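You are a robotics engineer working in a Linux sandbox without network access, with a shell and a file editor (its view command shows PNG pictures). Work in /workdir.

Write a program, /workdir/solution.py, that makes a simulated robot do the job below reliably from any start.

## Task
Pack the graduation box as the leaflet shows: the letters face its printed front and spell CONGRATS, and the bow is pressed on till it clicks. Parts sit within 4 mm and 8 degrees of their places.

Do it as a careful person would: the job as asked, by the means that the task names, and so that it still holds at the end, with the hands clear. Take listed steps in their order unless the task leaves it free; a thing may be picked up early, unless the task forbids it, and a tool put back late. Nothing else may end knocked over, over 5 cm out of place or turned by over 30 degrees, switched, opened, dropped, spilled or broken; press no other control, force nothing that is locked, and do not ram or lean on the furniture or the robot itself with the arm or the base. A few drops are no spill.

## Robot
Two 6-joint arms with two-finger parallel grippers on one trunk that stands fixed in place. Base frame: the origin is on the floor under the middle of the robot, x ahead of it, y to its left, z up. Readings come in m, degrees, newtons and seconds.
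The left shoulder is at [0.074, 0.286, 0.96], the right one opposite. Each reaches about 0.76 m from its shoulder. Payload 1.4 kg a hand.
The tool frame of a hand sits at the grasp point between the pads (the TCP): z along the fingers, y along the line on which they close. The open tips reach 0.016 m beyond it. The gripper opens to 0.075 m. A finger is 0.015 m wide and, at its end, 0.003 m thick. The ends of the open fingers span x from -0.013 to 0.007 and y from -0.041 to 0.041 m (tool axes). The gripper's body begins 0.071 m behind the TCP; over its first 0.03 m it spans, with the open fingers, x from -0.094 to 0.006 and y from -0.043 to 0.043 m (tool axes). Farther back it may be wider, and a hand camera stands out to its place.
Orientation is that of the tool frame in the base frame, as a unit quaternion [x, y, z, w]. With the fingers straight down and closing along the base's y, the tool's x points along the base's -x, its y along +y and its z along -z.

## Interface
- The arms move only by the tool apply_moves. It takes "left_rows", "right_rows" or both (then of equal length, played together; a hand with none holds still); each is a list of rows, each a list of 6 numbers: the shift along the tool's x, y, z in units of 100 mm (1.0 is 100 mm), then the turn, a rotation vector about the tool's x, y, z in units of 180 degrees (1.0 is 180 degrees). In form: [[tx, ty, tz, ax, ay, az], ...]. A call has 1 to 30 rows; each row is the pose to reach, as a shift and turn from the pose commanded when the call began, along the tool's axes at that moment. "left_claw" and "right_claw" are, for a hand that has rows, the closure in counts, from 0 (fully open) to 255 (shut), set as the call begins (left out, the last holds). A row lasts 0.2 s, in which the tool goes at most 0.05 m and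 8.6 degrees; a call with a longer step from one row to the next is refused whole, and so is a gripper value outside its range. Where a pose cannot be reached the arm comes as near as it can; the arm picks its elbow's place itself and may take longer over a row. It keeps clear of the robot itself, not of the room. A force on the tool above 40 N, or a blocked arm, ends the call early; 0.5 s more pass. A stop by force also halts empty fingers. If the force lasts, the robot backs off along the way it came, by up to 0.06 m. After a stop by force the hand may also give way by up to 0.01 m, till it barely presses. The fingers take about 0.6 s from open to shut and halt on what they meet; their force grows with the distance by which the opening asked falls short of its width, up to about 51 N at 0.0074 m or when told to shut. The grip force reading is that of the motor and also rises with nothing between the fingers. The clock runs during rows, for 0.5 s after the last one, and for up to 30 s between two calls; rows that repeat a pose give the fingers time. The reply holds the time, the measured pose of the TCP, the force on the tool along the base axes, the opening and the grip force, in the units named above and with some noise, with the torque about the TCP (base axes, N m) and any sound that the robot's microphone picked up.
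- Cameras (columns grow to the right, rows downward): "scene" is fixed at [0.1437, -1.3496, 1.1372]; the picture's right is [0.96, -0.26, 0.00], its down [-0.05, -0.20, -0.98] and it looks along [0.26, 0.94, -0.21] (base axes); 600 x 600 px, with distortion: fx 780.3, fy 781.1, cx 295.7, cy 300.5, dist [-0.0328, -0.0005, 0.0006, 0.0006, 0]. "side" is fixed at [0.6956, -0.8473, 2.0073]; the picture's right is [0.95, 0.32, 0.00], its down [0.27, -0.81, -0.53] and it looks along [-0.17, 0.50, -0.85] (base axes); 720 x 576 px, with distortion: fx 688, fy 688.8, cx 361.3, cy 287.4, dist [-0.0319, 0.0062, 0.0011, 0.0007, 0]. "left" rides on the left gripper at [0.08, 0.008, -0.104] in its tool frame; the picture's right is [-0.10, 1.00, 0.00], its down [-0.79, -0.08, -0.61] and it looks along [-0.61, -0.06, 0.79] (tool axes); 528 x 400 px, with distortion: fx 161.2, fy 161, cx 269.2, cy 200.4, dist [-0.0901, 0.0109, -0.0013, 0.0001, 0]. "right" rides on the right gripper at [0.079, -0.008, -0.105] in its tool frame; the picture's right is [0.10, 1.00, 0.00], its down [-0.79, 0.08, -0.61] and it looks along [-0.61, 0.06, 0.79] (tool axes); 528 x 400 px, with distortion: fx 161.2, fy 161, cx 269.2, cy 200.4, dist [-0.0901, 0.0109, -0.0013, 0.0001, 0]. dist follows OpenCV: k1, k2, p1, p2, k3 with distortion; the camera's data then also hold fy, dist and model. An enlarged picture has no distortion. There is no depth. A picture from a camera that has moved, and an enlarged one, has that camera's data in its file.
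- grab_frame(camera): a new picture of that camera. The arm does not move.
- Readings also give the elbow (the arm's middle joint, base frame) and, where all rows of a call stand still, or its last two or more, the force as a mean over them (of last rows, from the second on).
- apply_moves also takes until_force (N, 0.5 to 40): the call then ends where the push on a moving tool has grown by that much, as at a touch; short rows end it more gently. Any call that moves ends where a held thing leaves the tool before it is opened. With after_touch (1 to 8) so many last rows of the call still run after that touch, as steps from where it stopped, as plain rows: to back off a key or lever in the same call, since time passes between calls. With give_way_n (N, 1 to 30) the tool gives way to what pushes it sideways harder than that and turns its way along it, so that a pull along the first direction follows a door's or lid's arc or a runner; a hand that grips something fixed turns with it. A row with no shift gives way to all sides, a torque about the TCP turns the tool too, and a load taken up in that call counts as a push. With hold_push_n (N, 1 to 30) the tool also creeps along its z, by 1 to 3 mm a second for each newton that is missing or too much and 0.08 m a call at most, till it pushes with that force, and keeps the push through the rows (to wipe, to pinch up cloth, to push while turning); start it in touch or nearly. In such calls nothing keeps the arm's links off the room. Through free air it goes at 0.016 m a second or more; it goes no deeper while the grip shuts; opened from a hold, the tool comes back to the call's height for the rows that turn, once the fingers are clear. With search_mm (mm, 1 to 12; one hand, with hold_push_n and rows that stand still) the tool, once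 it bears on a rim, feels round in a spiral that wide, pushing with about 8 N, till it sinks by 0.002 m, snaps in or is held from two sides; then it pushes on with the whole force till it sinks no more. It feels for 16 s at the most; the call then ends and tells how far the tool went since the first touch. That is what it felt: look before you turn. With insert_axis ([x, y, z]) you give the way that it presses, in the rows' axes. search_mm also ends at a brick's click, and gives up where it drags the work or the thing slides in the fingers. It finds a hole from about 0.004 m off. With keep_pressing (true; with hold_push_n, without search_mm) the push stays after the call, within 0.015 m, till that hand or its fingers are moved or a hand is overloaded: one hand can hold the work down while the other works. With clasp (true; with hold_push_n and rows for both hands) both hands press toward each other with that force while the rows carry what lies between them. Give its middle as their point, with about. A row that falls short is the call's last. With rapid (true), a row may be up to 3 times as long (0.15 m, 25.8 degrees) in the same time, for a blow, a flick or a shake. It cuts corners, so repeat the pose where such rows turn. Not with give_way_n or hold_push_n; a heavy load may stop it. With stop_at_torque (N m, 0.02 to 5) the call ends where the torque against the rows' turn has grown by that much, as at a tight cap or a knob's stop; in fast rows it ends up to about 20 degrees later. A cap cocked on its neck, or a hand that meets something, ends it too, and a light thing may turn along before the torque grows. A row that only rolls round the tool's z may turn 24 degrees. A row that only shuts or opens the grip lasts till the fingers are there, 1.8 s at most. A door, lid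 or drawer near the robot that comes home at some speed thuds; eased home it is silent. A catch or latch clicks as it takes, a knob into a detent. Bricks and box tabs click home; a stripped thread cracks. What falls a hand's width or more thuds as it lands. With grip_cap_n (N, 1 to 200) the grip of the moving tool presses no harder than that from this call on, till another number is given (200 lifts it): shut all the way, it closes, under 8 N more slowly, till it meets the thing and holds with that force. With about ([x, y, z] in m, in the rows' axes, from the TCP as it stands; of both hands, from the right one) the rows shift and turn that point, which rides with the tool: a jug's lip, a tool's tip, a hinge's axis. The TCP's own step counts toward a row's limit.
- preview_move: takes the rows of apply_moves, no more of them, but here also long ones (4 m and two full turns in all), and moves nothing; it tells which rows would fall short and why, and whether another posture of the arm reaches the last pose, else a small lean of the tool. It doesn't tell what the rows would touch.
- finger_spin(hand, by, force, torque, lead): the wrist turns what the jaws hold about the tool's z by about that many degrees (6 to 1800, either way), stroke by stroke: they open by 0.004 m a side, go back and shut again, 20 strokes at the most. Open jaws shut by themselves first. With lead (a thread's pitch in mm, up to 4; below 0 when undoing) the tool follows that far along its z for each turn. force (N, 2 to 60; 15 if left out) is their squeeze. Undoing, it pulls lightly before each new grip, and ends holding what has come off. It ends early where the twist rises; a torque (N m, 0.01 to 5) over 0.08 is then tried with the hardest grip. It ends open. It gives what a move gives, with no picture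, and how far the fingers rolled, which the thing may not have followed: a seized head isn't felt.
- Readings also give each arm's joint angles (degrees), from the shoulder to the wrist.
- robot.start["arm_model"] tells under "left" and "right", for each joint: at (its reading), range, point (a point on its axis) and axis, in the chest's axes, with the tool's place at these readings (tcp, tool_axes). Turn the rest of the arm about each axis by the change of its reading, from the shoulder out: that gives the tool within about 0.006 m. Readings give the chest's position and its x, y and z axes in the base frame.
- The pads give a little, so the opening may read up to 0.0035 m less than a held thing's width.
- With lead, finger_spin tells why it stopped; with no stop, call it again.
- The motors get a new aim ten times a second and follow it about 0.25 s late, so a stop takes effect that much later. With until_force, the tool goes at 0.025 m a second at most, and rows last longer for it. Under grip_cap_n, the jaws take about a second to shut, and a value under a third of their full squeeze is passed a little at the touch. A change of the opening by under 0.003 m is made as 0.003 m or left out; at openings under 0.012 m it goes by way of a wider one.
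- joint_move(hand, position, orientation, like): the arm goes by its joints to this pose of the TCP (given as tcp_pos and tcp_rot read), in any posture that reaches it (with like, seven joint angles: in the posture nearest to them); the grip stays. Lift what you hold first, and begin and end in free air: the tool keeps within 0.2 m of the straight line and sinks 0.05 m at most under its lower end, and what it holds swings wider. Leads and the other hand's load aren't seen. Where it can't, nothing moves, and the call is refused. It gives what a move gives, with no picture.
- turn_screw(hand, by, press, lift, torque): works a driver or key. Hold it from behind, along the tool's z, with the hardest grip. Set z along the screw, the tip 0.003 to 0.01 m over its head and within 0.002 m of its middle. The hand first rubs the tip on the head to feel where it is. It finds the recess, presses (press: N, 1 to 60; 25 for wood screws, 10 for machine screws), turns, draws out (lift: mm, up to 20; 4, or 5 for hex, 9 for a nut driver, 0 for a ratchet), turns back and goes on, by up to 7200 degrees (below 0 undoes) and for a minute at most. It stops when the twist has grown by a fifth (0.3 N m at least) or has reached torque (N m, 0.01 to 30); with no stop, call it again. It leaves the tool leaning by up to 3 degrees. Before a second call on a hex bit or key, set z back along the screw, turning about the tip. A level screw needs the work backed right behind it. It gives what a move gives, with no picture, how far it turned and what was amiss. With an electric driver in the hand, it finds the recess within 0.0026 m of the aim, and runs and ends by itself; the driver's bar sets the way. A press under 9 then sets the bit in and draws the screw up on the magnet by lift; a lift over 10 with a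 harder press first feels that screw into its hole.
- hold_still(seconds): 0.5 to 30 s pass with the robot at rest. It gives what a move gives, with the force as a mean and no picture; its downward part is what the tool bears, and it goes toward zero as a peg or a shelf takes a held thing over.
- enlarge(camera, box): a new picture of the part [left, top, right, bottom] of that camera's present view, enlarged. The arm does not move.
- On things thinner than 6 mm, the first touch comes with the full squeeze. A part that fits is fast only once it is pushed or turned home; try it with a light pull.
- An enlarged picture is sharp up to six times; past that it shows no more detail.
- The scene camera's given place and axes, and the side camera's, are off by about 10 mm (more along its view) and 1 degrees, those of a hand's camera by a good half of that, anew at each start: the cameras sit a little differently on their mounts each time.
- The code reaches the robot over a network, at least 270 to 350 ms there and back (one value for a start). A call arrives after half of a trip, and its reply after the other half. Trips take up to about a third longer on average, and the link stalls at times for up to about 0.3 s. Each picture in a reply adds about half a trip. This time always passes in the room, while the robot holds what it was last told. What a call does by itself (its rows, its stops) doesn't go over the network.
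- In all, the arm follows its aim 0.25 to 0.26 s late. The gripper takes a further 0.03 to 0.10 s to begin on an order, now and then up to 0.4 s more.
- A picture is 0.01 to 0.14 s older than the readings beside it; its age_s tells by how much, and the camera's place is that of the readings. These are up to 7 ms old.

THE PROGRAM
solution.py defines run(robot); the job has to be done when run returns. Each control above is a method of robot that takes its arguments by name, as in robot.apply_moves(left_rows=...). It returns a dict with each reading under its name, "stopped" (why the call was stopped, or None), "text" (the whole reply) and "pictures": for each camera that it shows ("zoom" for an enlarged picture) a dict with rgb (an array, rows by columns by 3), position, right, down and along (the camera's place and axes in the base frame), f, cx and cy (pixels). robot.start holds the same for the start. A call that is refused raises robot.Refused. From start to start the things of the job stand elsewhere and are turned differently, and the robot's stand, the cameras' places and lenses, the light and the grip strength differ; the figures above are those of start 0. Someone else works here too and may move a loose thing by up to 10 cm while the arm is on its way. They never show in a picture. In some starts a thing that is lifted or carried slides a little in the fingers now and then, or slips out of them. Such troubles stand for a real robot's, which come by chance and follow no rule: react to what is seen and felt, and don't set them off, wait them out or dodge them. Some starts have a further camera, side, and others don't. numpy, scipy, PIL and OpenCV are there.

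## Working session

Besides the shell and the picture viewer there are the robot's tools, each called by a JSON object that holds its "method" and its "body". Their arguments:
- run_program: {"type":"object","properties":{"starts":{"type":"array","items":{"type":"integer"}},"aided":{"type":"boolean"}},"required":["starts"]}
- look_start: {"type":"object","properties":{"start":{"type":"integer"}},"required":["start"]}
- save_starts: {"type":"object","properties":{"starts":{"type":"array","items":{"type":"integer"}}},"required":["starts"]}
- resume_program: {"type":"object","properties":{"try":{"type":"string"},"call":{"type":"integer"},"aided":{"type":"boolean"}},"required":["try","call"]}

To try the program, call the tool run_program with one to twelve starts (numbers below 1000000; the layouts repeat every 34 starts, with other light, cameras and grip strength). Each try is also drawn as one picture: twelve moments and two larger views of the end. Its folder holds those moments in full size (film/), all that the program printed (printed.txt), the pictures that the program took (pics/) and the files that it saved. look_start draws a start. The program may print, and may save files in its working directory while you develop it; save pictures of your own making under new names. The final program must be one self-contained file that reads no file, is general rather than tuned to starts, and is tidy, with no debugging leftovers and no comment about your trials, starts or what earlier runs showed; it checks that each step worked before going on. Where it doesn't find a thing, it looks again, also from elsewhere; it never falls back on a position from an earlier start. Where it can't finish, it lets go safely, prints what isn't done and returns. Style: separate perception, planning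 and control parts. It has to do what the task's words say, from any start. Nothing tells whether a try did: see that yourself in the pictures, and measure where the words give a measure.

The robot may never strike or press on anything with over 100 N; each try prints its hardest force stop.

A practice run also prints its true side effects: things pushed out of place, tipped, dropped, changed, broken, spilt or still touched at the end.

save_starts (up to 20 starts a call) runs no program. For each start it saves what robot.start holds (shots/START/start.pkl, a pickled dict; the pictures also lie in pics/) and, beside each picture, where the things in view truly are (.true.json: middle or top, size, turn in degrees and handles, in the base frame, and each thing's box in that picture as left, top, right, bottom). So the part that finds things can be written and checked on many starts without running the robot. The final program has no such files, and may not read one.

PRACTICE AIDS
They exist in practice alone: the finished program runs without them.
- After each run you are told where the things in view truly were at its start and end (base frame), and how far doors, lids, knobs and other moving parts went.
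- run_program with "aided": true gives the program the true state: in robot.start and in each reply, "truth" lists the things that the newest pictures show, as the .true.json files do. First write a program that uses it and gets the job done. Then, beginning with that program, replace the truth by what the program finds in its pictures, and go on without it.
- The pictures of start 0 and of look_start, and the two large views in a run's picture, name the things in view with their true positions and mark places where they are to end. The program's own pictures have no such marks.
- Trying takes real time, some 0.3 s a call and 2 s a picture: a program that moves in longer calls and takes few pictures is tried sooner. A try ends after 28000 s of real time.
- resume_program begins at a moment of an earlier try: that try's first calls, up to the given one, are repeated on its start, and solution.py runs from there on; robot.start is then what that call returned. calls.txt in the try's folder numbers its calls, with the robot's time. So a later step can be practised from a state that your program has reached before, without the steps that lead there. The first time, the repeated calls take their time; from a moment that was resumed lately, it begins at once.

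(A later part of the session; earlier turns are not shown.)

```bash
cd /workdir && cat src/65_hand.py src/70_job.py
```

```text
class Hand:
    """Takes things and puts them down with one arm, guided by its camera."""

    def __init__(self, arm, eye, planner):
        self.arm, self.eye, self.planner, self.scene = arm, eye, planner, planner.scene
        self.load = self.hold = None

    def moved(self, stopped=None):
        thing = self.load
        if thing:
            thing.pose = self.arm.pose @ self.hold
            if self.arm.gap < 0.2 * thing.shape.grip.width * MM:
                self.load = None
                raise Lost(thing)
        if stopped:
            raise Trouble(stopped)

    def glide(self, poses, stride=0.03, **options):
        self.moved(self.arm.glide(poses, stride, **options))

    def straight(self, pose, stride=0.008, **options):
        self.glide(blend(self.arm.pose, pose), stride, **options)

    def rise(self, height=HOVER):
        self.straight(shift(z=height) @ self.arm.pose, 0.01)

    def go_above(self, pose, **options):
        """Goes up and across to a place over the pose."""
        up, across = route(self.scene, self.arm.model, self.arm.pose, pose, self.arm.gap, self.load)
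        if up[-1, 2, 3] > up[0, 2, 3] + 5 * MM:
            self.glide(up, 0.02)
        self.glide(across, **options)

    def park(self):
        self.go_above(radial_pose(self.arm.model, *PARKING))
        self.arm.anchor()

    def look_at(self, *things, margin=0.015):
        corners = np.concatenate([carry(thing.pose, thing.shape.corners) for thing in things])
        return self.eye.look_at(corners + margin * unit_length(corners - corners.mean(0)))

    def locate(self, thing, reach, view=None):
        view = view or self.look_at(thing, margin=0.01 + reach)
        fit = self.scene.measure(thing, [view], reach)
        note("locate", thing, [view], fit)
        if fit.points < 30:
            return
        if fit.support < thing.shape.least_support or apart(fit.pose, thing.pose) > 2 * reach:
            raise Lost(thing)
        self.scene.move(thing, upright(*origin(fit.pose), heading(fit.pose)))

    def search(self, thing):
        """Looks for a thing round its last place, from one spot after another."""
        views = []
        for x, y in SEARCH:
            spot = np.r_[origin(thing.pose)[:2] + [x, y], self.scene.table]
            pose = overview_pose(self.arm.model, spot, 0.32)
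            self.go_above(pose, **self.arm.jaws(FULL_GAP))
            views.append(self.eye.look_at(spot + circle(0.12 + thing.shape.radius, 0)))
            if self.scene.find_again(thing, views):
                return
        raise Trouble(f"the {thing.name} was not found again")

    def reach_for(self, thing, grasp, gap):
        """Comes down to a pose in the thing's frame, looking at the thing on the way."""
        self.go_above(shift(z=HOVER) @ thing.pose @ grasp, **self.arm.jaws(gap))
        self.locate(thing, 14 * MM)
        self.straight(shift(z=HOVER) @ thing.pose @ grasp, 0.015)
        self.locate(thing, 8 * MM)
        self.straight(shift(z=0.4 * HOVER) @ thing.pose @ grasp)
        self.straight(thing.pose @ grasp)
        note("down", thing, thing.pose @ grasp, self.arm)
        self.arm.rest()
        self.locate(thing, 6 * MM)

    def take(self, thing, grasp):
        arm = self.arm
        self.reach_for(thing, grasp, opening(thing.shape))
        arm.grip(thing.shape.grip.force)
        note("gripped", thing, thing.pose @ grasp, arm)
        self.load, self.hold = thing, inverse(arm.pose) @ thing.pose
        self.hold[1, 3] -= carry(self.hold @ grasp, PAD)[1]
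        self.moved()
        thing.base = None

    def check_hold(self, view=None):
        thing = self.load
        view = view or self.look_at(thing, margin=0.02)
        thing.pose = view.hand @ self.hold
        fit = self.scene.measure_held(thing, view)
        note("hold", thing, [view], fit)
        if fit.support > 0.8 * thing.shape.least_support:
            self.hold = inverse(view.hand) @ fit.pose
        self.moved()

    def line_up(self, seat):
        """Brings the load just above its seat. Returns its attitude there, or None if the arm cannot give it one."""
        thing, attitude = self.load, None
        for attempt in range(5):
            if attempt < 2:
                attitude = self.planner.attitude(self.arm.side, thing, self.hold, seat.pose)
                if attitude is None:
                    return None
            over = shift(z=seat.depth + 6 * MM)
            if attempt == 0:
                self.go_above(shift(z=0.02) @ over @ seat.pose @ attitude @ inverse(self.hold))
            else:
                if attempt > 1:
                    self.straight(shift(z=0.02) @ over @ seat.pose @ attitude @ inverse(self.hold))
                self.straight(over @ seat.pose @ attitude @ inverse(self.hold))
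                note("hover", thing, over @ seat.pose @ attitude @ inverse(self.hold), self.arm)
                self.arm.rest()
            self.check_hold()
            if seat.base.shape:
                self.locate(seat.base, 6 * MM if attempt else 14 * MM)
            rim = thing.shape.footprint * thing.shape.snug
            miss = carry(thing.pose, rim) - carry(over @ seat.pose @ attitude, rim)
            note("miss", thing, miss, None)
            if attempt and (length(miss[:, :2]).max() < 2.2 * MM or not seat.base.shape):
                break
        return attitude

    def put(self, seat):
        """Sets the load into its seat. Returns whether it went in."""
        thing = self.load
        for _ in range(3):
            attitude = self.line_up(seat)
            if attitude is None:
                break
            self.straight(seat.pose @ attitude @ inverse(self.hold), free=False)
            note("seated", thing, seat.pose @ attitude @ inverse(self.hold), self.arm)
            self.arm.rest()
            if thing.pose[2, 3] - seat.pose[2, 3] < 0.55 * seat.depth:
                self.release(seat.pose[2, 3], seat.base if seat.base.shape else None)
                return True
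            self.rise(0.02)
        return False

    def release(self, level, base=None):
        thing = self.load
        self.arm.open_to(letting_go(thing.shape))
        self.load, thing.level, thing.base = None, level, base
        thing.pose = upright(*origin(thing.pose)[:2], level, heading(thing.pose))
        self.rise()
        self.locate(thing, 7 * MM)

    def drag(self, thing, grasp, goal):
        self.take(thing, grasp)
        self.glide(slide(thing.pose, goal, 12) @ inverse(self.hold), 0.01, free=False)
        self.arm.rest()
        self.release(thing.level)

    def tow(self, thing, path, end):
        before = thing.pose
        self.reach_for(thing, inverse(before) @ path[0], 0)
        self.glide(thing.pose @ inverse(before) @ path, 0.008, free=False)
        thing.pose = end
        self.straight(shift(*0.01 * unit_length(origin(path[0]) - origin(path[-1]))) @ self.arm.pose)
        self.rise()
        self.search(thing)


# ======================================================================================
# The job
# ======================================================================================

class Job:
    def __init__(self, robot):
        self.robot, self.active = robot, None
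        self.arms = {side: Arm(robot, side) for side in ("left", "right")}
        self.eyes = {side: Eye(robot, arm) for side, arm in self.arms.items()}

    def park(self, arm):
        arm.travel(radial_pose(arm.model, *PARKING), **arm.jaws(FULL_GAP))

    def calibrate(self):
        for arm in self.arms.values():
            self.park(arm)
        calibration = Calibration({side: arm.model for side, arm in self.arms.items()}, self.arms["left"].model.base[2] - 0.22)
        self.views, box_views = [], []
        for side, arm in self.arms.items():
            eye = self.eyes[side]
            for x, y in FIRST_LOOKS:
                arm.travel(overview_pose(arm.model, origin(calibration.box) + [x, y, 0]))
                if calibration.sight(side, eye.look()):
                    break
            else:
                raise Trouble("the box was not found")
            target, fingers = origin(calibration.box), []
            for index, pose in enumerate(viewing_poses(arm.model, target, target[2], 11)):
                arm.travel(pose, **arm.jaws((FULL_GAP, 0.03, 0.05)[index % 3]))
                view = eye.look_at(carry(calibration.box, rectangle(0.18, 0.12, 0)))
                if calibration.sight(side, view):
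                    box_views.append(view)
                if index % 2:
                    fingers.append(eye.look(Eye.FINGERS))
            calibration.sight_fingers(side, fingers)
            arm.anchor()
            for x, y in SURVEY[side]:
                spot = np.array([target[0] + x, y, target[2]])
                arm.travel(overview_pose(arm.model, spot), **arm.jaws(FULL_GAP))
                self.views.append(eye.look_at(spot + circle(0.23, 0)))
            self.park(arm)
        self.calibration = calibration
        for view in self.views + box_views:
            view.locate()
        box, shape = calibration.box, Box(calibration.scale)
        box = max((box, box @ turn(Z, np.pi)), key=lambda pose: np.median(shape.print_seen(box_views, pose) or [0.04]))
        self.scene = Scene(self.views, box, calibration.scale, self.robot.start["chest position"])
        self.planner = Planner(self.scene, calibration.models)
        self.hands = {side: Hand(self.arms[side], self.eyes[side], self.planner) for side in self.arms}

    def hand(self, side):
        """That hand, once the other has made room."""
        if self.active not in (None, side):
            self.hands[self.active].park()
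        self.active = side
        return self.hands[side]

    def seat(self, base, x, y, z, depth):
        unit = base.shape.unit
        return Seat(base, np.array([x, y, z]) * unit, depth * unit, self.scene.box)

    def persist(self, step, *arguments):
        """Repeats a step till it says that it is done, looking again for whatever it has lost."""
        for _ in range(8):
            try:
                if step(*arguments):
                    return
            except Lost as lost:
                note("lost", lost.thing, None, None)
                free = [side for side, hand in self.hands.items() if not hand.load]
                self.hand(min(free, key=lambda side: length(self.arms[side].model.base - lost.thing.middle))).search(lost.thing)
        raise Trouble("a step kept failing")

    def transfer(self, thing, move, seat):
        hand = self.hand(move.side)
        note("move", thing, move, None)
        hand.take(thing, move.grasp)
        hand.rise()
        self.unload(hand, seat)

    def unload(self, hand, seat):
        """Puts the hand's load into the seat or, failing that, on the table."""
        if not hand.put(seat) and not any(hand.put(Seat.on_table(place)) for place in self.planner.free_places(hand.load)):
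            raise Trouble(f"the {hand.load.name} could not be put down")

    def bring(self, thing, seat):
        """One move towards having the thing in its seat. Returns whether it is there."""
        for side, hand in self.hands.items():
            if hand.load:
                self.unload(self.hand(side), seat)
        if seat.holds(thing):
            return True
        move = self.planner.transfer(thing, seat.pose)
        place, first, cost = self.planner.stopover(thing, seat.pose) if move.cost > 10 else (None, None, np.inf)
        if thing is self.scene.insert and min(cost, move.cost) > 16:
            side, path, end = self.planner.tow(thing, seat.pose)
            self.hand(side).tow(thing, path, end)
        elif cost + 2 < move.cost:
            self.transfer(thing, first, Seat.on_table(place))
        elif np.isfinite(move.cost):
            self.transfer(thing, move, seat)
        else:
            raise Trouble(f"the {thing.name} is out of reach")
        note("result", thing, seat, None)
        return seat.holds(thing)

    def draw_box(self, goal):
        """One move towards having the box at the goal. Returns whether it is there."""
        box = self.scene.box
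        if apart(box.pose, goal) < 0.015 and abs(wrap(heading(box.pose) - heading(goal))) < 6 * DEG:
            return True
        for thing in self.planner.in_the_way(box, goal):
            place, move, _ = self.planner.stopover(thing, None, self.planner.swept(box, goal))
            if not move:
                raise Trouble(f"the {thing.name} is in the way")
            self.transfer(thing, move, Seat.on_table(place))
        move = self.planner.drag(box, goal)
        note("move", box, move, None)
        if not np.isfinite(move.cost):
            raise Trouble("the box is out of reach")
        self.hand(move.side).drag(box, move.grasp, goal)
        return False

    def pack(self):
        scene, box, cakes = self.scene, self.scene.box, []
        if not scene.insert.base:
            self.persist(self.draw_box, self.planner.packing_places()[0][0])
        self.persist(self.bring, scene.insert, self.seat(box, 0, 0, Box.FLOOR, 20))
        for (x, y), flavour in zip(SLOTS, FLAVOURS):
            seat = self.seat(box, x, y, Box.FLOOR, 13)
            choice = [cake for cake in scene.cakes if cake.name.startswith(flavour) and cake not in cakes]
            cakes.append(min(choice, key=lambda cake: 0 if seat.holds(cake) else self.planner.transfer(cake, seat.pose).cost))
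            self.persist(self.bring, cakes[-1], seat)
        for pick, cake in zip(scene.picks, cakes):
            self.persist(self.bring, pick, self.seat(cake, 0, 0, Cake.HOLE_FLOOR, 20))
        self.persist(self.bring, scene.lid, self.seat(box, 0, 0, Box.FLOOR, 22))
        self.persist(self.bring, scene.bow, self.seat(scene.lid, 0, 0, Lid.TOP + 4, 12))
```

```bash
cd /workdir && cat src/60_control.py src/45_survey.py src/50_planning.py
```

```text
# ======================================================================================
# Control
# ======================================================================================

class Friction:
    """How far a joint's command has to run ahead of the joint, refined from every free move."""

    def __init__(self):
        self.learned = np.zeros((2, 6))
        self.count = np.zeros((2, 6))

    @staticmethod
    def lag(joints, direction):
        band = np.array([0.3, 0.45 + 0.12 * abs(gravity_load(joints)[0]), 1.1, 1.3, 1.05, 1.05]) * DEG
        return np.array([0, -0.3, -0.3, 0, 0, 0]) * DEG + direction * band

    def lead(self, joints, direction):
        back, forth = self.learned
        return self.lag(joints, direction) + (forth + back) / 2 + direction * (forth - back) / 2

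    def learn(self, direction, miss):
        for joint in np.flatnonzero(direction):
            index = (int(direction[joint] > 0), joint)
            self.count[index] += 1
            self.learned[index] += np.clip(miss[joint], -DEG, DEG) * max(1 / (self.count[index] + 1), 0.15)


class Arm:
    """Moves one arm along paths of joint angles and works its gripper."""

    EASING = np.array([0, 0.6, 0.7, 0.6, 0, 0])

    def __init__(self, robot, side):
        self.robot, self.side = robot, side
        self.model = Kinematics(side, robot.start["chest position"])
        self.friction = Friction()
        self.note(robot.start)
        self.command, self.lag = self.motors.copy(), np.zeros(6)

    def note(self, reply):
        self.reply = reply
        self.reading = shift(*reply[self.side + "_tcp_pos"])
        self.reading[:3, :3] = Rotation.from_quat(reply[self.side + "_tcp_rot"]).as_matrix()
        self.motors = self.model.backward(self.reading)
        self.gap = reply[self.side + "_finger_gap"]

    @property
    def joints(self):
        return self.motors + self.model.play(self.lag)

    @property
    def pose(self):
        return self.model.hand(self.joints)

    def strides(self, first, second, metres, angle):
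        """How many steps of that size lie between two sets of joint angles."""
        poses = self.model.forward(np.linspace(first, second, 9))
        steps = unscrew(inverse(poses[:-1]) @ poses[1:])
        return 8 * max(length(steps[:, :3]).max() / metres, length(steps[:, 3:]).max() / angle)

    def send(self, commands, **options):
        """Plays joint commands as rows. Returns why the robot stopped early, if it did."""
        rows = [self.command]
        for command in commands:
            count = int(self.strides(rows[-1], command, 0.046, 8 * DEG)) + 1
            rows += list(np.linspace(rows[-1], command, count + 1)[1:])
        for start in range(1, len(rows), 30):
            chunk = np.array(rows[start:start + 30])
            steps = unscrew(inverse(self.model.forward(self.command)) @ self.model.forward(chunk))
            options[self.side + "_rows"] = (steps / ([0.1] * 3 + [np.pi] * 3)).tolist()
            self.note(self.robot.apply_moves(**options))
            if self.reply["stopped"]:
                self.lag = self.friction.lag(self.motors, 0)
                self.command = self.motors + self.lag
                return self.reply["stopped"]
            self.command = chunk[-1]
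        return None

    def anchor(self):
        """States the present command outright: rows are relative, and their rounding adds up."""
        pose = self.model.forward(self.command)
        try:
            self.note(self.robot.joint_move(hand=self.side, position=origin(pose).tolist(),
                                            orientation=Rotation.from_matrix(pose[:3, :3]).as_quat().tolist(),
                                            like=np.insert(self.command / DEG, 2, 0).tolist()))
        except self.robot.Refused:
            pass

    def follow(self, path, free=True, **options):
        """Drives the joints through the path, each command leading its joint by the friction."""
        easing = self.EASING * (self.friction.lag(self.joints, 0) - self.lag)
        commands, previous = [], self.joints
        direction, run = np.zeros(6), np.zeros(6)
        for joints in path:
            step = joints - previous
            moving = np.abs(step) > 1e-5
            run = np.where(moving & (np.sign(step) != direction), 0, run) + np.abs(step)
            direction = np.where(moving, np.sign(step), direction)
            lag = np.where(direction, self.friction.lag(joints, direction), self.lag + easing)
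            leading = joints - self.model.play(lag) + self.friction.lead(joints, direction)
            commands.append(np.where(direction, leading, self.command + easing))
            previous = joints
        self.lag = lag
        stopped = self.send(commands + commands[-1:], **options)
        if free and not stopped:
            self.friction.learn(direction * (run > 1.5 * DEG), path[-1] - self.joints)
        return stopped

    def paced(self, waypoints, stride):
        """Rows from here through the joint angles that start and end gently."""
        waypoints = np.r_[[self.joints], np.clip(bent(np.array(waypoints), JOINT_LOW[2]), JOINT_LOW - 2 * DEG, JOINT_HIGH + 2 * DEG)]
        ends = np.cumsum([0] + [self.strides(a, b, stride, 6 * DEG) for a, b in zip(waypoints, waypoints[1:])])
        share = np.linspace(0, 1, int(1.4 * ends[-1]) + 3)[1:]
        share -= 0.7 * np.sin(2 * np.pi * share) / (2 * np.pi)
        return np.array([np.interp(share * ends[-1], ends, angles) for angles in waypoints.T]).T

    def travel(self, pose, stride=0.035, **options):
        return self.follow(self.paced([self.model.joints(pose)], stride), **options)

    def glide(self, poses, stride, **options):
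        """Follows the poses, of which the first is about the present one."""
        joints = self.model.joints(poses)
        joints += (self.joints - joints[0]) * np.linspace(1, 0, len(joints))[:, None]
        return self.follow(self.paced(joints[1:], stride), **options)

    def rest(self):
        """Takes the lead off the joints, which would otherwise creep on."""
        self.follow([self.joints], free=False)

    def jaws(self, gap):
        return {self.side + "_claw": int(np.clip(round(255 * (1 - gap / FULL_GAP)), 0, 255))}

    def open_to(self, gap):
        self.send([self.command] * 2, **self.jaws(gap))

    def grip(self, force):
        self.send([self.command] * 2, grip_cap_n=force, **self.jaws(0))


# ======================================================================================
# Perception: what stands where
# ======================================================================================

@dataclass(eq=False)
class Thing:
    name: str
    shape: Shape
    pose: np.ndarray
    base: "Thing" = None

    def __post_init__(self):
        self.level = self.pose[2, 3]

    @property
    def middle(self):
        return carry(self.pose, [0, 0, self.shape.height / 2])

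    def hides(self, camera, points):
        return self.shape.hides(carry(inverse(self.pose), camera), carry(inverse(self.pose), points))

    def distance(self, points):
        """From each point to the thing; negative inside it and under it."""
        x, y, z = np.moveaxis(carry(inverse(self.pose), points), -1, 0)
        nearest = np.inf
        for middle_x, middle_y, half_x, half_y, rounding, top in self.shape.columns:
            beside = corner_distance(np.abs(x - middle_x) - half_x, np.abs(y - middle_y) - half_y) - rounding
            nearest = np.minimum(nearest, corner_distance(beside, z - top))
        return nearest

    def beside(self, spots):
        """From each spot of the table to the thing's footprint."""
        return self.distance(np.concatenate([spots[..., :2], np.full(spots.shape[:-1] + (1,), -1.0)], -1))


def corner_distance(first, second):
    return np.hypot(np.maximum(first, 0), np.maximum(second, 0)) + np.minimum(np.maximum(first, second), 0)


def best_views(views, point, radius, count):
    """The views that show the point largest and from the steepest angle."""
    def merit(view):
        ray = origin(view.pose) - point
        return view.focal / length(ray) * (max(ray[2], 0) / length(ray)) ** 1.5

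    showing = [view for view in views if view.shows(view.project(point + circle(radius, 0))[0]).all()]
    return sorted(showing, key=merit, reverse=True)[:count]


def narrowing(reach):
    return np.r_[reach, np.geomspace(reach, MM, 6)]


def colours_at(views, points):
    return np.concatenate([np.zeros((0, 3))] + [sample(view.rgb, view.project(points)[0]) for view in views])


def clear_of(things, margin):
    return lambda spots: np.min([thing.beside(spots) for thing in things], 0) > margin


def table_outline(views, table, things):
    """The convex outline of the plain surface round the things."""
    plain = (plan_map(views, "table", table) > 0.7).astype(np.uint8)
    patches = cv2.connectedComponents(cv2.morphologyEx(plain, cv2.MORPH_OPEN, np.ones((9, 9), np.uint8)))[1].ravel()
    spots = lattice(PLAN_X, PLAN_Y)
    spots = spots[(patches > 0) & np.isin(patches, patches[~clear_of(things, 0.02)(spots)])]
    return spots[hull(spots * 1000)]


class Scene:
    """All parts of the kit. The cakes are listed in no order, the picks in the order of their letters."""

    def __init__(self, views, box, scale, chest):
        self.table, self.scale = box[2, 3], scale
        self.things = []
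        self.box = self.add("box", Box(scale), box)
        self.insert = self.find("insert", Insert(scale), views)
        self.rack = self.find("rack", Rack(scale), views)
        self.lid = self.find("lid", Lid(scale), views)
        self.leaflet = self.find_leaflet(views)
        self.outline = table_outline(views, self.table, self.things)
        self.cakes, self.bow = self.find_round_things(views)
        self.picks = self.find_picks(views)
        self.add("stand", Stand(), shift(*chest))

    def add(self, *description):
        self.things.append(Thing(*description))
        return self.things[-1]

    def move(self, thing, pose):
        """Notes a new pose of the thing, and of all that stands on it."""
        for other in self.things:
            if other.base is thing:
                self.move(other, pose @ inverse(thing.pose) @ other.pose)
        thing.pose = pose

    def others(self, *things):
        return [thing for thing in self.things if thing not in things]

    def blockers(self, thing):
        """What may hide a part of the thing."""
        return [other for other in self.others(thing) if other.beside(thing.middle) < thing.shape.radius + 0.1]

    def measure(self, thing, views, reach):
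        """Fits a thing that stands within reach of where it is thought to be."""
        prior = upright(*origin(thing.pose)[:2], thing.level, heading(thing.pose))
        guess = thing.shape.settle(views, thing.pose, reach)
        spread = [reach, reach, 2.5 * MM, 0.4 * DEG, 0.4 * DEG, 10 * DEG]
        return fit_shape(views, thing.shape, guess, spread, narrowing(reach), self.blockers(thing), prior)

    def measure_held(self, thing, view):
        """Fits a thing in the fingers, also if it has slid or turned there."""
        def fit(pose):
            return fit_shape([view], thing.shape, pose, [4 * MM] * 3 + [6 * DEG] * 3, narrowing(4 * MM))

        first = fit(thing.pose)
        if first.support > thing.shape.sure_support:
            return first
        pad = view.hand @ shift(*PAD)
        x, z, angle = lattice([-5 * MM, 0, 5 * MM], [0, -5 * MM, -10 * MM], [-10 * DEG, 10 * DEG]).T
        slid = shift(z=z) @ pad @ shift(x) @ turn(Y, angle) @ inverse(pad) @ thing.pose
        return max([first] + [fit(pose) for pose in slid], key=lambda other: other.support + 0.03 * (other is first))

    def find(self, name, shape, views):
        score, pose = candidates(views, shape, self.table, 1, clear_of(self.things, 0.04))[0]
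        if score < shape.least_score:
            raise Trouble(f"the {name} was not found")
        return self.add(name, shape, pose)

    def find_again(self, thing, views):
        """Looks for the thing round its last place. Returns whether it was found."""
        last, clear = thing.pose, clear_of([other for other in self.others(thing) if not other.base], 0.012)
        for _, pose in candidates(views, thing.shape, self.table, 6, lambda spots: clear(spots) & (length(spots - last[:2, 3]) < 0.2)):
            self.move(thing, pose @ turn(Z, np.pi * round((heading(last) - heading(pose)) / np.pi)))
            best = best_views(views, thing.middle, 0.02, 2)
            fit = best and self.measure(thing, best, 12 * MM)
            if fit: note("again", thing, best, fit)
            if fit and fit.support > thing.shape.least_support:
                self.move(thing, upright(*origin(fit.pose), heading(fit.pose)))
                return True
        self.move(thing, last)
        return False

    def find_leaflet(self, views):
        def score(poses):
            return shape.pictures(views, poses) * clear_of(self.things, -0.02)(carry(poses, shape.footprint)).all(-1)

        shape, behind = Leaflet(self.scale), upright(*origin(self.box.pose) + [0.25, 0, 0], -np.pi / 2)
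        pose = climb(score, behind, 0.18, 0.015, 18 * DEG, 6 * DEG)
        if score(pose) < shape.least_score:
            raise Trouble("the leaflet was not found")
        return self.add("leaflet", shape, pose)

    def round_things(self, views, allowed, count):
        """Candidates for cakes and the bow: their score, how plainly icing shows, their colour and their pose."""
        cake, found = Cake(self.scale), []
        for score, pose in candidates(views, cake, self.table, count, allowed):
            best = best_views(views, carry(pose, [0, 0, 0.03]), 0.022, 1)
            if best and score > cake.least_score:
                settled = cake.settle(best, pose)
                icing = cake.icing(best, settled)
                crumb = np.median(colours_at(best, carry(settled, cake.spokes(np.pi / 8))), 0)
                found.append((score, icing, crumb, settled if icing > cake.LEAST_ICING else pose))
        return found

    def find_round_things(self, views):
        clear = clear_of(self.things, 0.012)
        found = self.round_things(views, lambda spots: clear(spots) & (depth_in(self.outline, spots) > 0.01), 30)
        iced = [entry for entry in found if entry[1] > Cake.LEAST_ICING][:len(FLAVOURS)]
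        golden = [pose for _, icing, colour, pose in found if icing <= Cake.LEAST_ICING and COLOURS["gold"](colour) > 0.9]
        if len(iced) < len(FLAVOURS) or not golden:
            raise Trouble("a cake or the bow was not found")
        misses = length(np.array([entry[2] for entry in iced])[:, None] - [CRUMBS[flavour] for flavour in FLAVOURS])
        cakes = [self.add(FLAVOURS[j] + " cake", Cake(self.scale), iced[i][3]) for i, j in zip(*linear_sum_assignment(misses))]
        return cakes, self.add("bow", Bow(self.scale), golden[0])

    def find_picks(self, views):
        unit = self.rack.shape.unit
        poses = self.rack.pose @ shift(*Rack.HOLES.T * unit, Rack.FLOOR * unit)
        disc = lattice(np.arange(-12, 13, 2), np.arange(-6, 7, 2), Pick.MIDDLE + np.arange(0, 15, 2)) * unit
        colours = []
        for pose in poses:
            pixels = colours_at(best_views(views, carry(pose, disc.mean(0)), 0.008, 2), carry(pose, disc))
            if not len(pixels):
                raise Trouble("a letter pick was not found")
            colours.append(np.median(pixels[vivid(pixels) >= np.percentile(vivid(pixels), 85)], 0))
        order = linear_sum_assignment(wrap(LETTER_HUES[:, None] - hue(np.array(colours))) ** 2)[1]
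        return [self.add("pick " + letter, Pick(self.scale, tuple(colours[i])), poses[i], self.rack) for letter, i in zip(LETTERS, order)]


# ======================================================================================
# Planning
# ======================================================================================

def viewing_poses(model, target, table, count):
    """Poses that look at the target from as different joint angles as possible, in a short tour."""
    distance, tilt, swing, roll = lattice([0.24, 0.3, 0.36], np.arange(0, 50, 10) * DEG,
                                          np.arange(-45, 46, 15) * DEG, np.array([-25, 0, 25]) * DEG).T
    poses = tool_pose(np.zeros(3), model.azimuth(target) + swing, tilt) @ turn(Z, roll)
    aim = origin(model.camera_in_hand) + distance[:, None] * [-0.17, 0, 0.985]
    poses[:, :3, 3] = target - np.einsum("nij,nj->ni", poses[:, :3, :3], aim)
    cameras = origin(poses @ model.camera_in_hand)
    good = (model.margin(poses) > 3 * DEG) & (origin(poses)[:, 2] > table + 0.15) & (cameras[:, 2] > table + 0.18)
    good &= (origin(poses)[:, 0] < target[0] + 0.02) & (length(origin(poses)[:, :2] - model.base[:2]) > 0.27)
    poses = poses[good & (model.joints(poses, 2)[:, 2] > 32 * DEG)]
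    joints = model.joints(poses) * [2, 1, 1, 1, 1, 0.5]
    chosen = [np.argmin(length(joints - joints.mean(0)))]
    while len(chosen) < count:
        chosen.append(np.argmax(length(joints[:, None] - joints[chosen]).min(1)))
    tour = [chosen.pop(0)]
    while chosen:
        tour.append(chosen.pop(np.argmin(length(joints[chosen] - joints[tour[-1]]))))
    return poses[tour]


def radial_pose(model, outward, radius, height, tilt):
    """A pose in the arm's own plane; the angle counts from straight ahead towards the arm's side."""
    azimuth = -model.sign * outward * DEG
    point = model.base + [radius * np.cos(azimuth), radius * np.sin(azimuth), height]
    return tool_pose(point, azimuth, tilt * DEG)


PARKING = (35, 0.3, 0.03, 5)
FIRST_LOOKS = [(0.0, 0.0), (0.06, 0.0), (0.0, 0.12), (0.0, -0.12), (-0.08, 0.0)]
SEARCH = [(0.0, 0.0), (0.0, 0.1), (0.0, -0.1), (-0.1, 0.0), (0.08, 0.0)]
SURVEY = {"left": [(-0.08, -0.03), (-0.12, 0.2), (0.1, 0.16), (0.1, 0.42), (-0.12, 0.46)],
          "right": [(0.06, -0.02), (-0.12, -0.12), (0.12, -0.36), (-0.1, -0.42), (-0.18, -0.28)]}


def overview_pose(model, target, distance=0.38):
    """The pose from which the target is seen best: steeply, clear of the fingers, from about that far."""
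    radius, height, tilt = lattice(np.arange(0.26, 0.56, 0.02), np.arange(0.17, 0.38, 0.02), np.arange(-10, 41, 4) * DEG).T
    azimuth = model.azimuth(target)
    points = np.c_[model.base[:2] + radius[:, None] * [np.cos(azimuth), np.sin(azimuth)], target[2] + height]
    poses = tool_pose(points, azimuth, tilt)
    cameras = poses @ model.camera_in_hand
    rays, seen = target - origin(cameras), carry(inverse(cameras), target)
    cost = (length(rays[:, :2]) / rays[:, 2]) ** 2 + 4 * (length(rays) / distance - 1) ** 2
    cost += 6 * (np.arctan2(seen[:, 1], seen[:, 2]) + 28 * DEG) ** 2
    allowed = (model.margin(poses) > 0) & (length(points[:, :2] - model.base[:2]) < max(0.3, length(target[:2] - model.base[:2]) - 0.05))
    return poses[np.argmin(np.where(allowed, cost, np.inf))]
```

```bash
cd /workdir && cat src/30_vision.py src/40_calibration.py; cat dev/t48.py dev/ed.py dev/v.py
```

```text
# ======================================================================================
# Perception: pictures, edges and the fitting of known shapes
# ======================================================================================

def sample(image, pixels):
    """Interpolated values at an array of pixel positions."""
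    flat = np.asarray(pixels, np.float32).reshape(-1, 2)
    grid = np.resize(flat, (len(flat) // 256 + 1, 256, 2)) if len(flat) else np.zeros((1, 1, 2), np.float32)
    values = cv2.remap(image, grid, None, cv2.INTER_LINEAR, borderMode=cv2.BORDER_REPLICATE)
    return values.reshape((-1,) + image.shape[2:])[:len(flat)].reshape(pixels.shape[:-1] + image.shape[2:])


def likeness(rgb, sample_rgb):
    chroma = np.array(sample_rgb) / total(np.array(sample_rgb))
    strength = length(chroma - chroma.mean())
    return ramp(length(rgb / total(rgb)[..., None] - chroma), 0.04 + 0.35 * strength, 0.02 + 0.15 * strength)


def hull(pixels):
    """Indices of the convex outline, in the order that has the outside on the right."""
    return cv2.convexHull(np.asarray(pixels * 16, np.float32), clockwise=False, returnPoints=False).ravel()


def right_of(directions):
    return directions[..., ::-1] * [1, -1] / (length(directions)[..., None] + 1e-12)


def depth_in(polygon, points):
    """How far inside a convex polygon the points lie."""
    normals = right_of(np.roll(polygon, -1, 0) - polygon)
    return np.min(np.sum(polygon * normals, 1) - points @ normals.T, -1)


class View:
    """An undistorted picture of a hand camera, with colours relative to the table's white."""

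    def __init__(self, picture, white, joints, lag, gap, model):
        self.rgb = cv2.GaussianBlur(np.minimum(picture["rgb"] / white, 255 / white.max()).astype(np.float32), (0, 0), 0.7)
        self.focal, self.centre = picture["f"], np.array([picture["cx"], picture["cy"]])
        self.size = np.array(self.rgb.shape[1::-1])
        self.joints, self.lag, self.gap, self.model = joints, lag, gap, model
        self.colours = {}
        self.locate()

    def locate(self):
        """Takes the camera's place from the arm's model as it now stands."""
        self.pose = self.model.camera(self.joints + self.model.play(self.lag))
        self.hand = self.pose @ inverse(self.model.camera_in_hand)

    def project(self, points):
        local = (points - origin(self.pose)) @ self.pose[:3, :3]
        depth = np.maximum(local[..., 2], 0.005)
        return self.focal * local[..., :2] / depth[..., None] + self.centre, depth

    def colour(self, name):
        """For each pixel, how well it matches a named colour or a given (r, g, b), from 0 to 1."""
        if name not in self.colours:
            self.colours[name] = (COLOURS[name](self.rgb) if name in COLOURS else likeness(self.rgb, name)).astype(np.float32)
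        return self.colours[name]

    def contains(self, pixels):
        return np.all((pixels > 3) & (pixels < self.size - 4), -1)

    def mask(self, solids, grow):
        mask = np.zeros(self.rgb.shape[:2], np.uint8)
        for solid in solids:
            pixels = np.clip(self.project(solid)[0], -4000, 4000)
            cv2.fillConvexPoly(mask, np.round(pixels[hull(pixels)]).astype(np.int32), 1)
        return cv2.dilate(mask, np.ones((2 * grow + 1,) * 2, np.uint8))

    def shows(self, pixels):
        """Whether the pixels are in the picture and not taken up by the hand."""
        if "hand" not in self.colours:
            body = lattice([-0.1, 0.006], [-0.06, 0.06], [-0.042, -0.07])
            solids = [carry(self.hand, solid) for solid in finger_solids(self.gap) + [body]]
            self.colours["hand"] = self.mask(solids, 2 + int(self.focal / 150)).astype(np.float32)
        return self.contains(pixels) & (sample(self.colours["hand"], pixels) < 0.5)


def silhouette(view, pose, solids, covers=(), spacing=4):
    """Points on the joint outline of convex solids, and the outward normals in the picture."""
    outlines = []
    for solid in list(solids) + list(covers):
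        pixels, depth = view.project(carry(pose, solid))
        if (depth > 0.01).sum() > 2:
            order = np.flatnonzero(depth > 0.01)[hull(pixels[depth > 0.01])]
            outlines.append((solid[order], pixels[order], depth[order]))
    points, normals = [np.zeros((0, 3))], [np.zeros((0, 2))]
    for index, (corners, pixels, depth) in enumerate(outlines[:len(solids)]):
        sides = np.roll(pixels, -1, 0) - pixels
        ends = np.r_[0, np.cumsum(length(sides))]
        along = np.arange(spacing / 2, min(ends[-1], 20000), spacing)
        a = np.searchsorted(ends, along) - 1
        b = (a + 1) % len(corners)
        share = (along - ends[a]) / length(sides)[a]
        spots = pixels[a] + share[:, None] * sides[a]
        keep = view.contains(spots)
        for other, outline in enumerate(outlines):
            if other != index:
                keep &= depth_in(outline[1], spots) < (0.0 if other > index else -0.05)
        share = share * depth[a] / (share * depth[a] + (1 - share) * depth[b])
        points.append((corners[a] + share[:, None] * (corners[b] - corners[a]))[keep])
        normals.append(right_of(sides[a])[keep])
    return np.concatenate(points), np.concatenate(normals)


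def picture_normals(view, pose, points, tangents, outward):
    """Normals in the picture of curves in space, on the side to which the outward vectors point."""
    pixels = view.project(carry(pose, points))[0]
    normals = right_of(view.project(carry(pose, points + 0.1 * MM * tangents))[0] - pixels)
    side = np.sum((view.project(carry(pose, points + 0.1 * MM * outward))[0] - pixels) * normals, 1)
    return normals * np.where(side < 0, -1, 1)[:, None]


def find_edges(view, colour, pixels, normals, reach):
    """Along each normal, the place within reach (pixels) where the colour ends, and if there is one."""
    steps = np.arange(-np.ceil(reach) - 3, np.ceil(reach) + 4)
    profile = sample(view.colour(colour), pixels[:, None] + steps[:, None] * normals[:, None])
    fall = (profile[:, :-6] + profile[:, 1:-5] + profile[:, 2:-4]
            - profile[:, 4:-2] - profile[:, 5:-1] - profile[:, 6:]) / 3
    best = np.argmax(fall - 0.25 * (steps[3:-3] / reach) ** 2, 1)
    offset = steps[3:-3][best]
    steps = np.arange(-3.5, 3.6, 0.5)
    colours = sample(view.rgb, pixels[:, None] + (offset[:, None] + steps)[..., None] * normals[:, None])
    contrast = colours[:, :3].mean(1) - colours[:, -3:].mean(1)
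    slope = np.maximum(-np.diff(np.einsum("ntc,nc->nt", colours, contrast), axis=1), 0)
    slope = np.maximum(slope - 0.4 * slope.max(1, keepdims=True), 0) + 1e-12
    offset = offset + slope @ (steps[:-1] + 0.25) / slope.sum(1)
    return pixels + offset[:, None] * normals, fall[np.arange(len(best)), best] > 0.35


@dataclass
class Fit:
    pose: np.ndarray
    information: np.ndarray
    support: float
    points: int


def visible_contour(view, shape, pose, blockers):
    for points, normals, colour in shape.contour(view, pose):
        world = carry(pose, points)
        pixels = view.project(world)[0]
        keep = view.contains(pixels) if shape.is_hand else view.shows(pixels)
        for blocker in blockers:
            keep &= ~blocker.hides(origin(view.pose), world)
        if keep.any():
            yield points[keep], normals[keep], colour


def fit_shape(views, shape, pose, spread, reaches, blockers=(), prior=None):
    """Moves the shape onto the edges of the pictures.

    The spread is how far it may differ from the prior, in its own axes. Each of the reaches is
    one round, in which edges are looked for that far from the shape's contour.
    """
    prior = pose if prior is None else prior
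    stiffness = np.diag(1 / np.square(spread))
    for reach in reaches:
        matches, expected = [], 0
        for view in views:
            for points, normals, colour in visible_contour(view, shape, pose, blockers):
                pixels, depth = view.project(carry(pose, points))
                edges, found = find_edges(view, colour, pixels, normals, max(2.5, reach * view.focal / depth.mean()))
                matches.append((view, points[found], normals[found], edges[found]))
                expected += len(points)
        for _ in range(3):
            information, pull, close = np.zeros((6, 6)), stiffness @ unscrew(inverse(pose) @ prior), 0
            for view, points, normals, edges in matches:
                pixels, depth = view.project(carry(pose, points))
                zoom = view.focal / depth
                miss = np.sum((edges - pixels) * normals, 1)
                slope = np.c_[normals, -np.sum(normals * (pixels - view.centre), 1) / view.focal] * zoom[:, None]
                slope = slope @ view.pose[:3, :3].T @ pose[:3, :3]
                slope = np.c_[slope, np.cross(points, slope)]
                noise = 0.35 + zoom * reach / 6
                weight = min(1, 40 / (len(points) + 1)) / (noise ** 2 + miss ** 2)
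                information += slope.T @ (weight[:, None] * slope)
                pull += slope.T @ (weight * miss)
                close += np.sum(np.abs(miss) < 2 * noise)
            pose = pose @ screw(np.linalg.solve(information + stiffness, pull))
    return Fit(pose, information, close / max(expected, 1), expected)


def contrast(views, colour, marked, blank, poses):
    """For each pose, the colour's mean at the marked points less that at the blank ones."""
    means = []
    for points in (marked, blank):
        amount, count = 0.0, 0.2 * len(points)
        for view in views:
            pixels = view.project(carry(poses, points))[0]
            seen = view.shows(pixels)
            amount, count = amount + np.sum(seen * sample(view.colour(colour), pixels), -1), count + seen.sum(-1)
        means.append((amount, count - 0.2 * len(points), count))
    (on, on_count, on_full), (off, off_count, off_full) = means
    trust = np.minimum(on_count / on_full, off_count / off_full)
    return trust * (on / np.maximum(on_count, 1) - off / np.maximum(off_count, 1))


def climb(score, pose, reach, step, yaw_reach, yaw_step):
    """The pose nearby with the best score, from a coarse grid and a finer one."""
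    for spans in ((reach, step, yaw_reach, yaw_step), (step, step / 3, yaw_step, yaw_step / 3)):
        shifts, yaws = (np.arange(-span, span + by / 2, by) for span, by in (spans[:2], spans[2:]))
        x, y, yaw = lattice(shifts, shifts, yaws).T
        poses = pose @ upright(x, y, 0, yaw)
        pose = poses[np.argmax(score(poses))]
    return pose


PLAN_CELL = 3 * MM
PLAN_X, PLAN_Y = np.arange(0.1, 1.0, PLAN_CELL), np.arange(-0.8, 0.8, PLAN_CELL)


def plan_map(views, colour, height):
    """Where the views agree that the colour is at this height; one half where none shows anything."""
    points = lattice(PLAN_X, PLAN_Y, [height])
    layers = []
    for view in views:
        pixels = view.project(points)[0]
        ray = points - origin(view.pose)
        seen = view.shows(pixels) & (length(ray[:, :2]) < -1.9 * ray[:, 2])
        layers.append(np.where(seen, sample(view.colour(colour), pixels), np.nan))
    layers = np.sort(layers, 0)
    lowest = np.take_along_axis(layers, np.isfinite(layers).sum(0, keepdims=True) // 4, 0)
    return np.nan_to_num(lowest, nan=0.5).astype(np.float32).reshape(len(PLAN_X), len(PLAN_Y))


def candidates(views, shape, table, count=1, allowed=None):
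    """The places on the table where the shape's pattern shows best, as (score, pose)."""
    plan = plan_map(views, shape.plan_colour, table + shape.plan_height * shape.unit)
    reach = int(1.25 * shape.radius / PLAN_CELL) + 3
    x, y = np.mgrid[-reach:reach + 1, -reach:reach + 1] * PLAN_CELL / shape.unit
    scores = []
    for yaw in shape.plan_yaws:
        inside, outside = shape.pattern(x * np.cos(yaw) + y * np.sin(yaw), y * np.cos(yaw) - x * np.sin(yaw))
        scores.append(cv2.filter2D(plan, -1, (inside / inside.sum() - outside / outside.sum()).astype(np.float32)))
    score, which, spots = np.max(scores, 0).ravel(), np.argmax(scores, 0).ravel(), lattice(PLAN_X, PLAN_Y)
    if allowed:
        score[~allowed(spots)] = -1
    found = []
    for _ in range(count):
        best = np.argmax(score)
        found.append((float(score[best]), upright(*spots[best], table, shape.plan_yaws[which[best]])))
        score[length(spots - spots[best]) < 0.04] = -1
    return found


class Eye:
    """The camera on one hand."""

    WIDE = (100, 20, 440, 277)
    FINGERS = (180, 150, 360, 286)

    def __init__(self, robot, arm):
        self.robot, self.arm = robot, arm
        first = robot.start["pictures"][arm.side]
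        self.lens = first["f"], np.array([first["cx"], first["cy"]]), first["dist"]
        self.size = np.array(first["rgb"].shape[1::-1])
        self.mount = inverse(arm.reading) @ self.stated_pose(first)
        arm.model.mount = arm.model.camera_in_hand = self.mount
        self.tints, self.level = [], 180.0

    @staticmethod
    def stated_pose(picture):
        pose = shift(*picture["position"])
        pose[:3, :3] = Rotation.from_matrix(np.c_[picture["right"], picture["down"], picture["along"]]).as_matrix()
        return pose

    def look(self, box=WIDE):
        picture = self.robot.enlarge(camera=self.arm.side, box=[int(edge) for edge in box])["pictures"]["zoom"]
        joints = self.arm.model.backward(self.stated_pose(picture) @ inverse(self.mount))
        return View(picture, self.white(picture["rgb"]), joints, self.arm.lag, self.arm.gap, self.arm.model)

    def white(self, rgb):
        """The table's colour in this picture: the camera's tint at the picture's exposure."""
        pixels = cv2.resize(np.asarray(rgb, np.float32), None, fx=0.25, fy=0.25, interpolation=cv2.INTER_AREA).reshape(-1, 3)
        if len(self.tints) < 15:
            usable = pixels[pixels.max(1) < 245]
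            bright = np.median(usable[usable.min(1) >= np.percentile(usable.min(1), 70)], 0)
            self.tints.append(bright / bright.mean())
        tint = np.median(self.tints, 0)
        plain = pixels / tint
        plain = plain[(saturation(plain) < 0.05) & (plain.min(1) > 90)]
        if len(plain) > 0.03 * len(pixels):
            self.level = np.percentile(plain.mean(1), 65)
        return (tint * self.level).astype(np.float32)

    def look_at(self, points):
        """A picture that is filled by the points."""
        focal, centre, distortion = self.lens
        local = carry(inverse(self.arm.model.camera(self.arm.joints)), points)
        rays = np.clip(local[:, :2] / np.maximum(local[:, 2:], 0.01), -1.5, 1.5)
        radius = np.sum(rays ** 2, 1, keepdims=True)
        pixels = centre + focal * rays * (1 + distortion[0] * radius + distortion[1] * radius ** 2)
        low, high = pixels.min(0), pixels.max(0)
        half = self.size / 2 * np.clip(np.max((high - low) / self.size), 1 / 6, 0.68)
        middle = np.clip((low + high) / 2, half, self.size - half)
        return self.look(np.r_[middle - half, middle + half])


# ======================================================================================
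# Perception: calibration of both arms on the box
# ======================================================================================

class Calibration:
    """The errors of both arms, the table's height and the kit's scale, from many views of the box."""

    # Joint offsets, sag, camera mount, drift, backlash and tilt of the shoulder, as in Kinematics.
    USUAL = np.r_[np.zeros(6), [0.035 * DEG] * 2, np.zeros(10), -0.5 * DEG, 0, Kinematics.BACKLASH, [-0.22 * DEG] * 2]
    SPREAD = np.r_[np.array([0.4, 0.4, 0.5, 3.5, 2.5, 2.5, 0.03, 0.03]) * DEG, [7 * MM] * 3, [0.5 * DEG] * 3,
                   [0.03] * 3, [0.5 * DEG] * 3, 0.2 * Kinematics.BACKLASH, [0.2 * DEG] * 2]
    SLACK = np.r_[[0.6 * MM] * 3, [0.12 * DEG] * 3]
    MIDDLE = np.array([0, 25, 80, 70, 90, 0]) * DEG

    def __init__(self, models, table):
        self.models = models
        self.mounts = {side: model.mount for side, model in models.items()}
        self.sights = {side: [] for side in models}
        self.errors = {side: np.zeros(len(self.SPREAD)) for side in models}
        self.first_table = table
        self.fingers_seen = dict.fromkeys(models, False)
        self.kit = np.array([0.5, 0, table, 0, 0.97])

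    @property
    def box(self):
        return upright(*self.kit[:4])

    @property
    def scale(self):
        return self.kit[4]

    def guesses(self, side, view):
        """Where the box may be; an arm without any sight yet may be far off."""
        if self.sights[side]:
            yield self.box
            return
        for table in self.kit[2] + np.array([0, 0.03, -0.03]):
            pose = candidates([view], Box(self.scale), table)[0][1]
            yield pose @ turn(Z, np.pi * round((self.kit[3] - heading(pose)) / np.pi))

    def sight(self, side, view):
        """Looks for the box in one more view and refines that arm. Returns whether it was found."""
        reaches = np.array([40, 30, 25, 20, 14, 9, 5, 3, 2, 1]) * MM
        fit = max((fit_shape([view], Box(self.scale), guess, [0.03] * 3 + [5 * DEG] * 3, reaches)
                   for guess in self.guesses(side, view)), key=lambda fit: fit.support)
        if fit.support < (0.7 if self.sights[side] else 0.85) or fit.points < 40:
            return False
        first_arm = not any(sights for other, sights in self.sights.items() if other != side)
        if first_arm and not self.sights[side]:
            self.kit[[0, 1, 3]] = *origin(fit.pose)[:2], heading(fit.pose)
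        lever = inverse(fit.pose) @ view.hand
        stretched = ramp(view.joints[2], 45 * DEG, 25 * DEG)
        slack = unscrew(lever @ screw(np.diag(self.SLACK * (1 + stretched))) @ inverse(lever))
        covariance = np.linalg.inv(fit.information + np.eye(6)) + slack.T @ slack
        seen = inverse(view.pose) @ fit.pose
        seen[:3, 3] /= self.scale
        self.sights[side].append((view.joints, view.lag, seen, np.linalg.cholesky(np.linalg.inv(covariance)).T))
        self.refine([side], first_arm, 8)
        return True

    def sight_fingers(self, side, views):
        """Finds the camera's true place on the hand from the outline of the fingers."""
        model = self.models[side]
        for view in views:
            view.pose = model.camera_in_hand
        reaches = np.array([14, 10, 7, 5, 3, 2, 1, 1]) * MM
        fit = fit_shape(views, Fingers(), np.eye(4), [8 * MM] * 3 + [0.5 * DEG] * 3, reaches)
        self.fingers_seen[side] = fit.support > 0.5
        model.camera_in_hand = inverse(fit.pose) @ model.camera_in_hand if self.fingers_seen[side] else model.mount
        self.refine([other for other, sights in self.sights.items() if sights])

    def refine(self, sides, with_kit=True, rounds=30):
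        """Fits from the present values and afresh; near a stretched elbow the fit has false minima."""
        def misses(values, least_bend):
            if with_kit:
                self.kit = values[-5:].copy()
            self.errors.update(zip(sides, values[:len(sides) * len(self.SPREAD)].reshape(len(sides), -1).copy()))
            usual = [(self.kit[2] - self.first_table) / 0.05, (self.scale - 0.97) / 0.05]
            return np.concatenate([usual] + [self.apply(side, least_bend) for side in sides])

        def solve(values, least_bend=0.0):
            return least_squares(misses, values, loss="soft_l1", f_scale=2, x_scale=steps, max_nfev=rounds, args=[least_bend])

        errors, kit = np.concatenate([self.errors[side] for side in sides]), self.kit[:5 * with_kit]
        steps = np.r_[np.ones(len(errors)), np.full(len(kit), 0.01)]
        results = solve(np.r_[errors, kit]), solve(solve(np.r_[0 * errors, kit], 50 * DEG).x)
        misses(min(results, key=lambda result: result.cost).x, 0.0)

    def apply(self, side, least_bend):
        """Puts the errors into the arm's model. Returns how badly they fit, in standard deviations."""
        model = self.models[side]
        values = self.USUAL + self.errors[side] * self.SPREAD
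        model.offsets, model.flex, mount, model.drift, model.backlash, tilt = np.split(values, [6, 8, 14, 20, 26])
        model.mount = self.mounts[side] @ screw(mount)
        model.stance = shift(*model.base) @ turn(X, model.sign * tilt[0]) @ turn(Y, tilt[1]) @ shift(*-model.base)
        astray = origin(model.camera(self.MIDDLE) @ inverse(model.mount)) - origin(model.forward(self.MIDDLE))
        used = [sight[0][2] > least_bend for sight in self.sights[side]]
        loose = origin(model.mount @ inverse(model.camera_in_hand)) * self.fingers_seen[side]
        return np.r_[self.errors[side], astray / (6 * MM), loose / (1.5 * MM), self.misfit(side)[used].ravel()]

    def misfit(self, side):
        model = self.models[side]
        joints, lags, seen, weights = map(np.array, zip(*self.sights[side]))
        expected = inverse(model.camera(joints + model.play(lags))) @ self.box
        expected[:, :3, 3] /= self.scale
        return np.einsum("nij,nj->ni", weights, unscrew(inverse(seen) @ expected))
from off import *
D=undump('/workdir/dev/scenes.pkl')
for st,(S,models) in D.items():
    if len(sys.argv)>1 and str(st) not in sys.argv[1:]: continue
    for th in S.things: th.shape=type(th.shape)(S.scale,*([th.shape.colour] if 'pick' in th.name else []))
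    S.add('leaflet',Leaflet(S.scale),upright(*origin(S.box.pose)+[.235,0,0],-np.pi/2)); S.add('stand',Stand(),shift(0,0,.96))
    P=Planner(S,models); t=time.time(); u=S.box.shape.unit
    poses,cost=P.packing_places(); tg=poses[0]; way=P.in_the_way(S.box,tg)
    o='== %d box %s %d -> %s %d cost %.1f (stay %.1f) way %d'%(st,origin(S.box.pose)[:2],round(wrap(heading(S.box.pose)+np.pi/2,np.pi)/DEG),origin(tg)[:2],round(wrap(heading(tg)+np.pi/2,np.pi)/DEG),cost[0],P.packing_cost(S.box.pose[None])[0],len(way))
    for th in way: th.pose=P.stopover(th,None,P.swept(S.box,tg))[0]
    o+=' drag %.1f'%P.drag(S.box,tg).cost; S.box.pose=tg; g=tg@shift(z=3.7*u)
    for k in range(3):
        c1=P.transfer(S.insert,g).cost; c2=P.stopover(S.insert,g)[2]; o+=' ins %.1f/%.1f'%(c1,c2)
        if min(c1,c2)<16: break
        try: side,path,end=P.tow(S.insert,g)
        except Trouble as e: o+=' '+str(e); break
        o+=' tow %s %s turn %d'%(np.round((np.pi-lean(path))/DEG),(origin(end)-origin(S.insert.pose))[:2],wrap(heading(end)-heading(S.insert.pose))/DEG); S.insert.pose=end
    print(o,'%.1fs'%(time.time()-t))

def sub(p, *pairs):
    p='/workdir/src/'+p if '/' not in p else p
    s=open(p).read()
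    for a,b in pairs:
        assert s.count(a)==1, (p,a,s.count(a))
        s=s.replace(a,b)
    open(p,'w').write(s)
def cut(p,a,b,new):
    p='/workdir/src/'+p if '/' not in p else p
    s=open(p).read(); i=s.index(a); j=s.index(b,i+1) if b else len(s)
    open(p,'w').write(s[:i]+new+s[j:])
# v.py run start cols calls... : overlays of noted fits
from off import *
R=Run(int(sys.argv[1]),int(sys.argv[2])); ims=[]; cols=int(sys.argv[3]); up=1.2 if cols<4 else 0.9
for c in map(int,sys.argv[4:]):
    ns=[n for n in R.notes if 'calls' in n and n['calls'][-1]==c]
    v=R.view(c); ims.append(overlay(v,[(n['shape'],n['fit'].pose) for n in ns[-1:]],up))
show(ims,cols,int(528*up),int(400*up))
```

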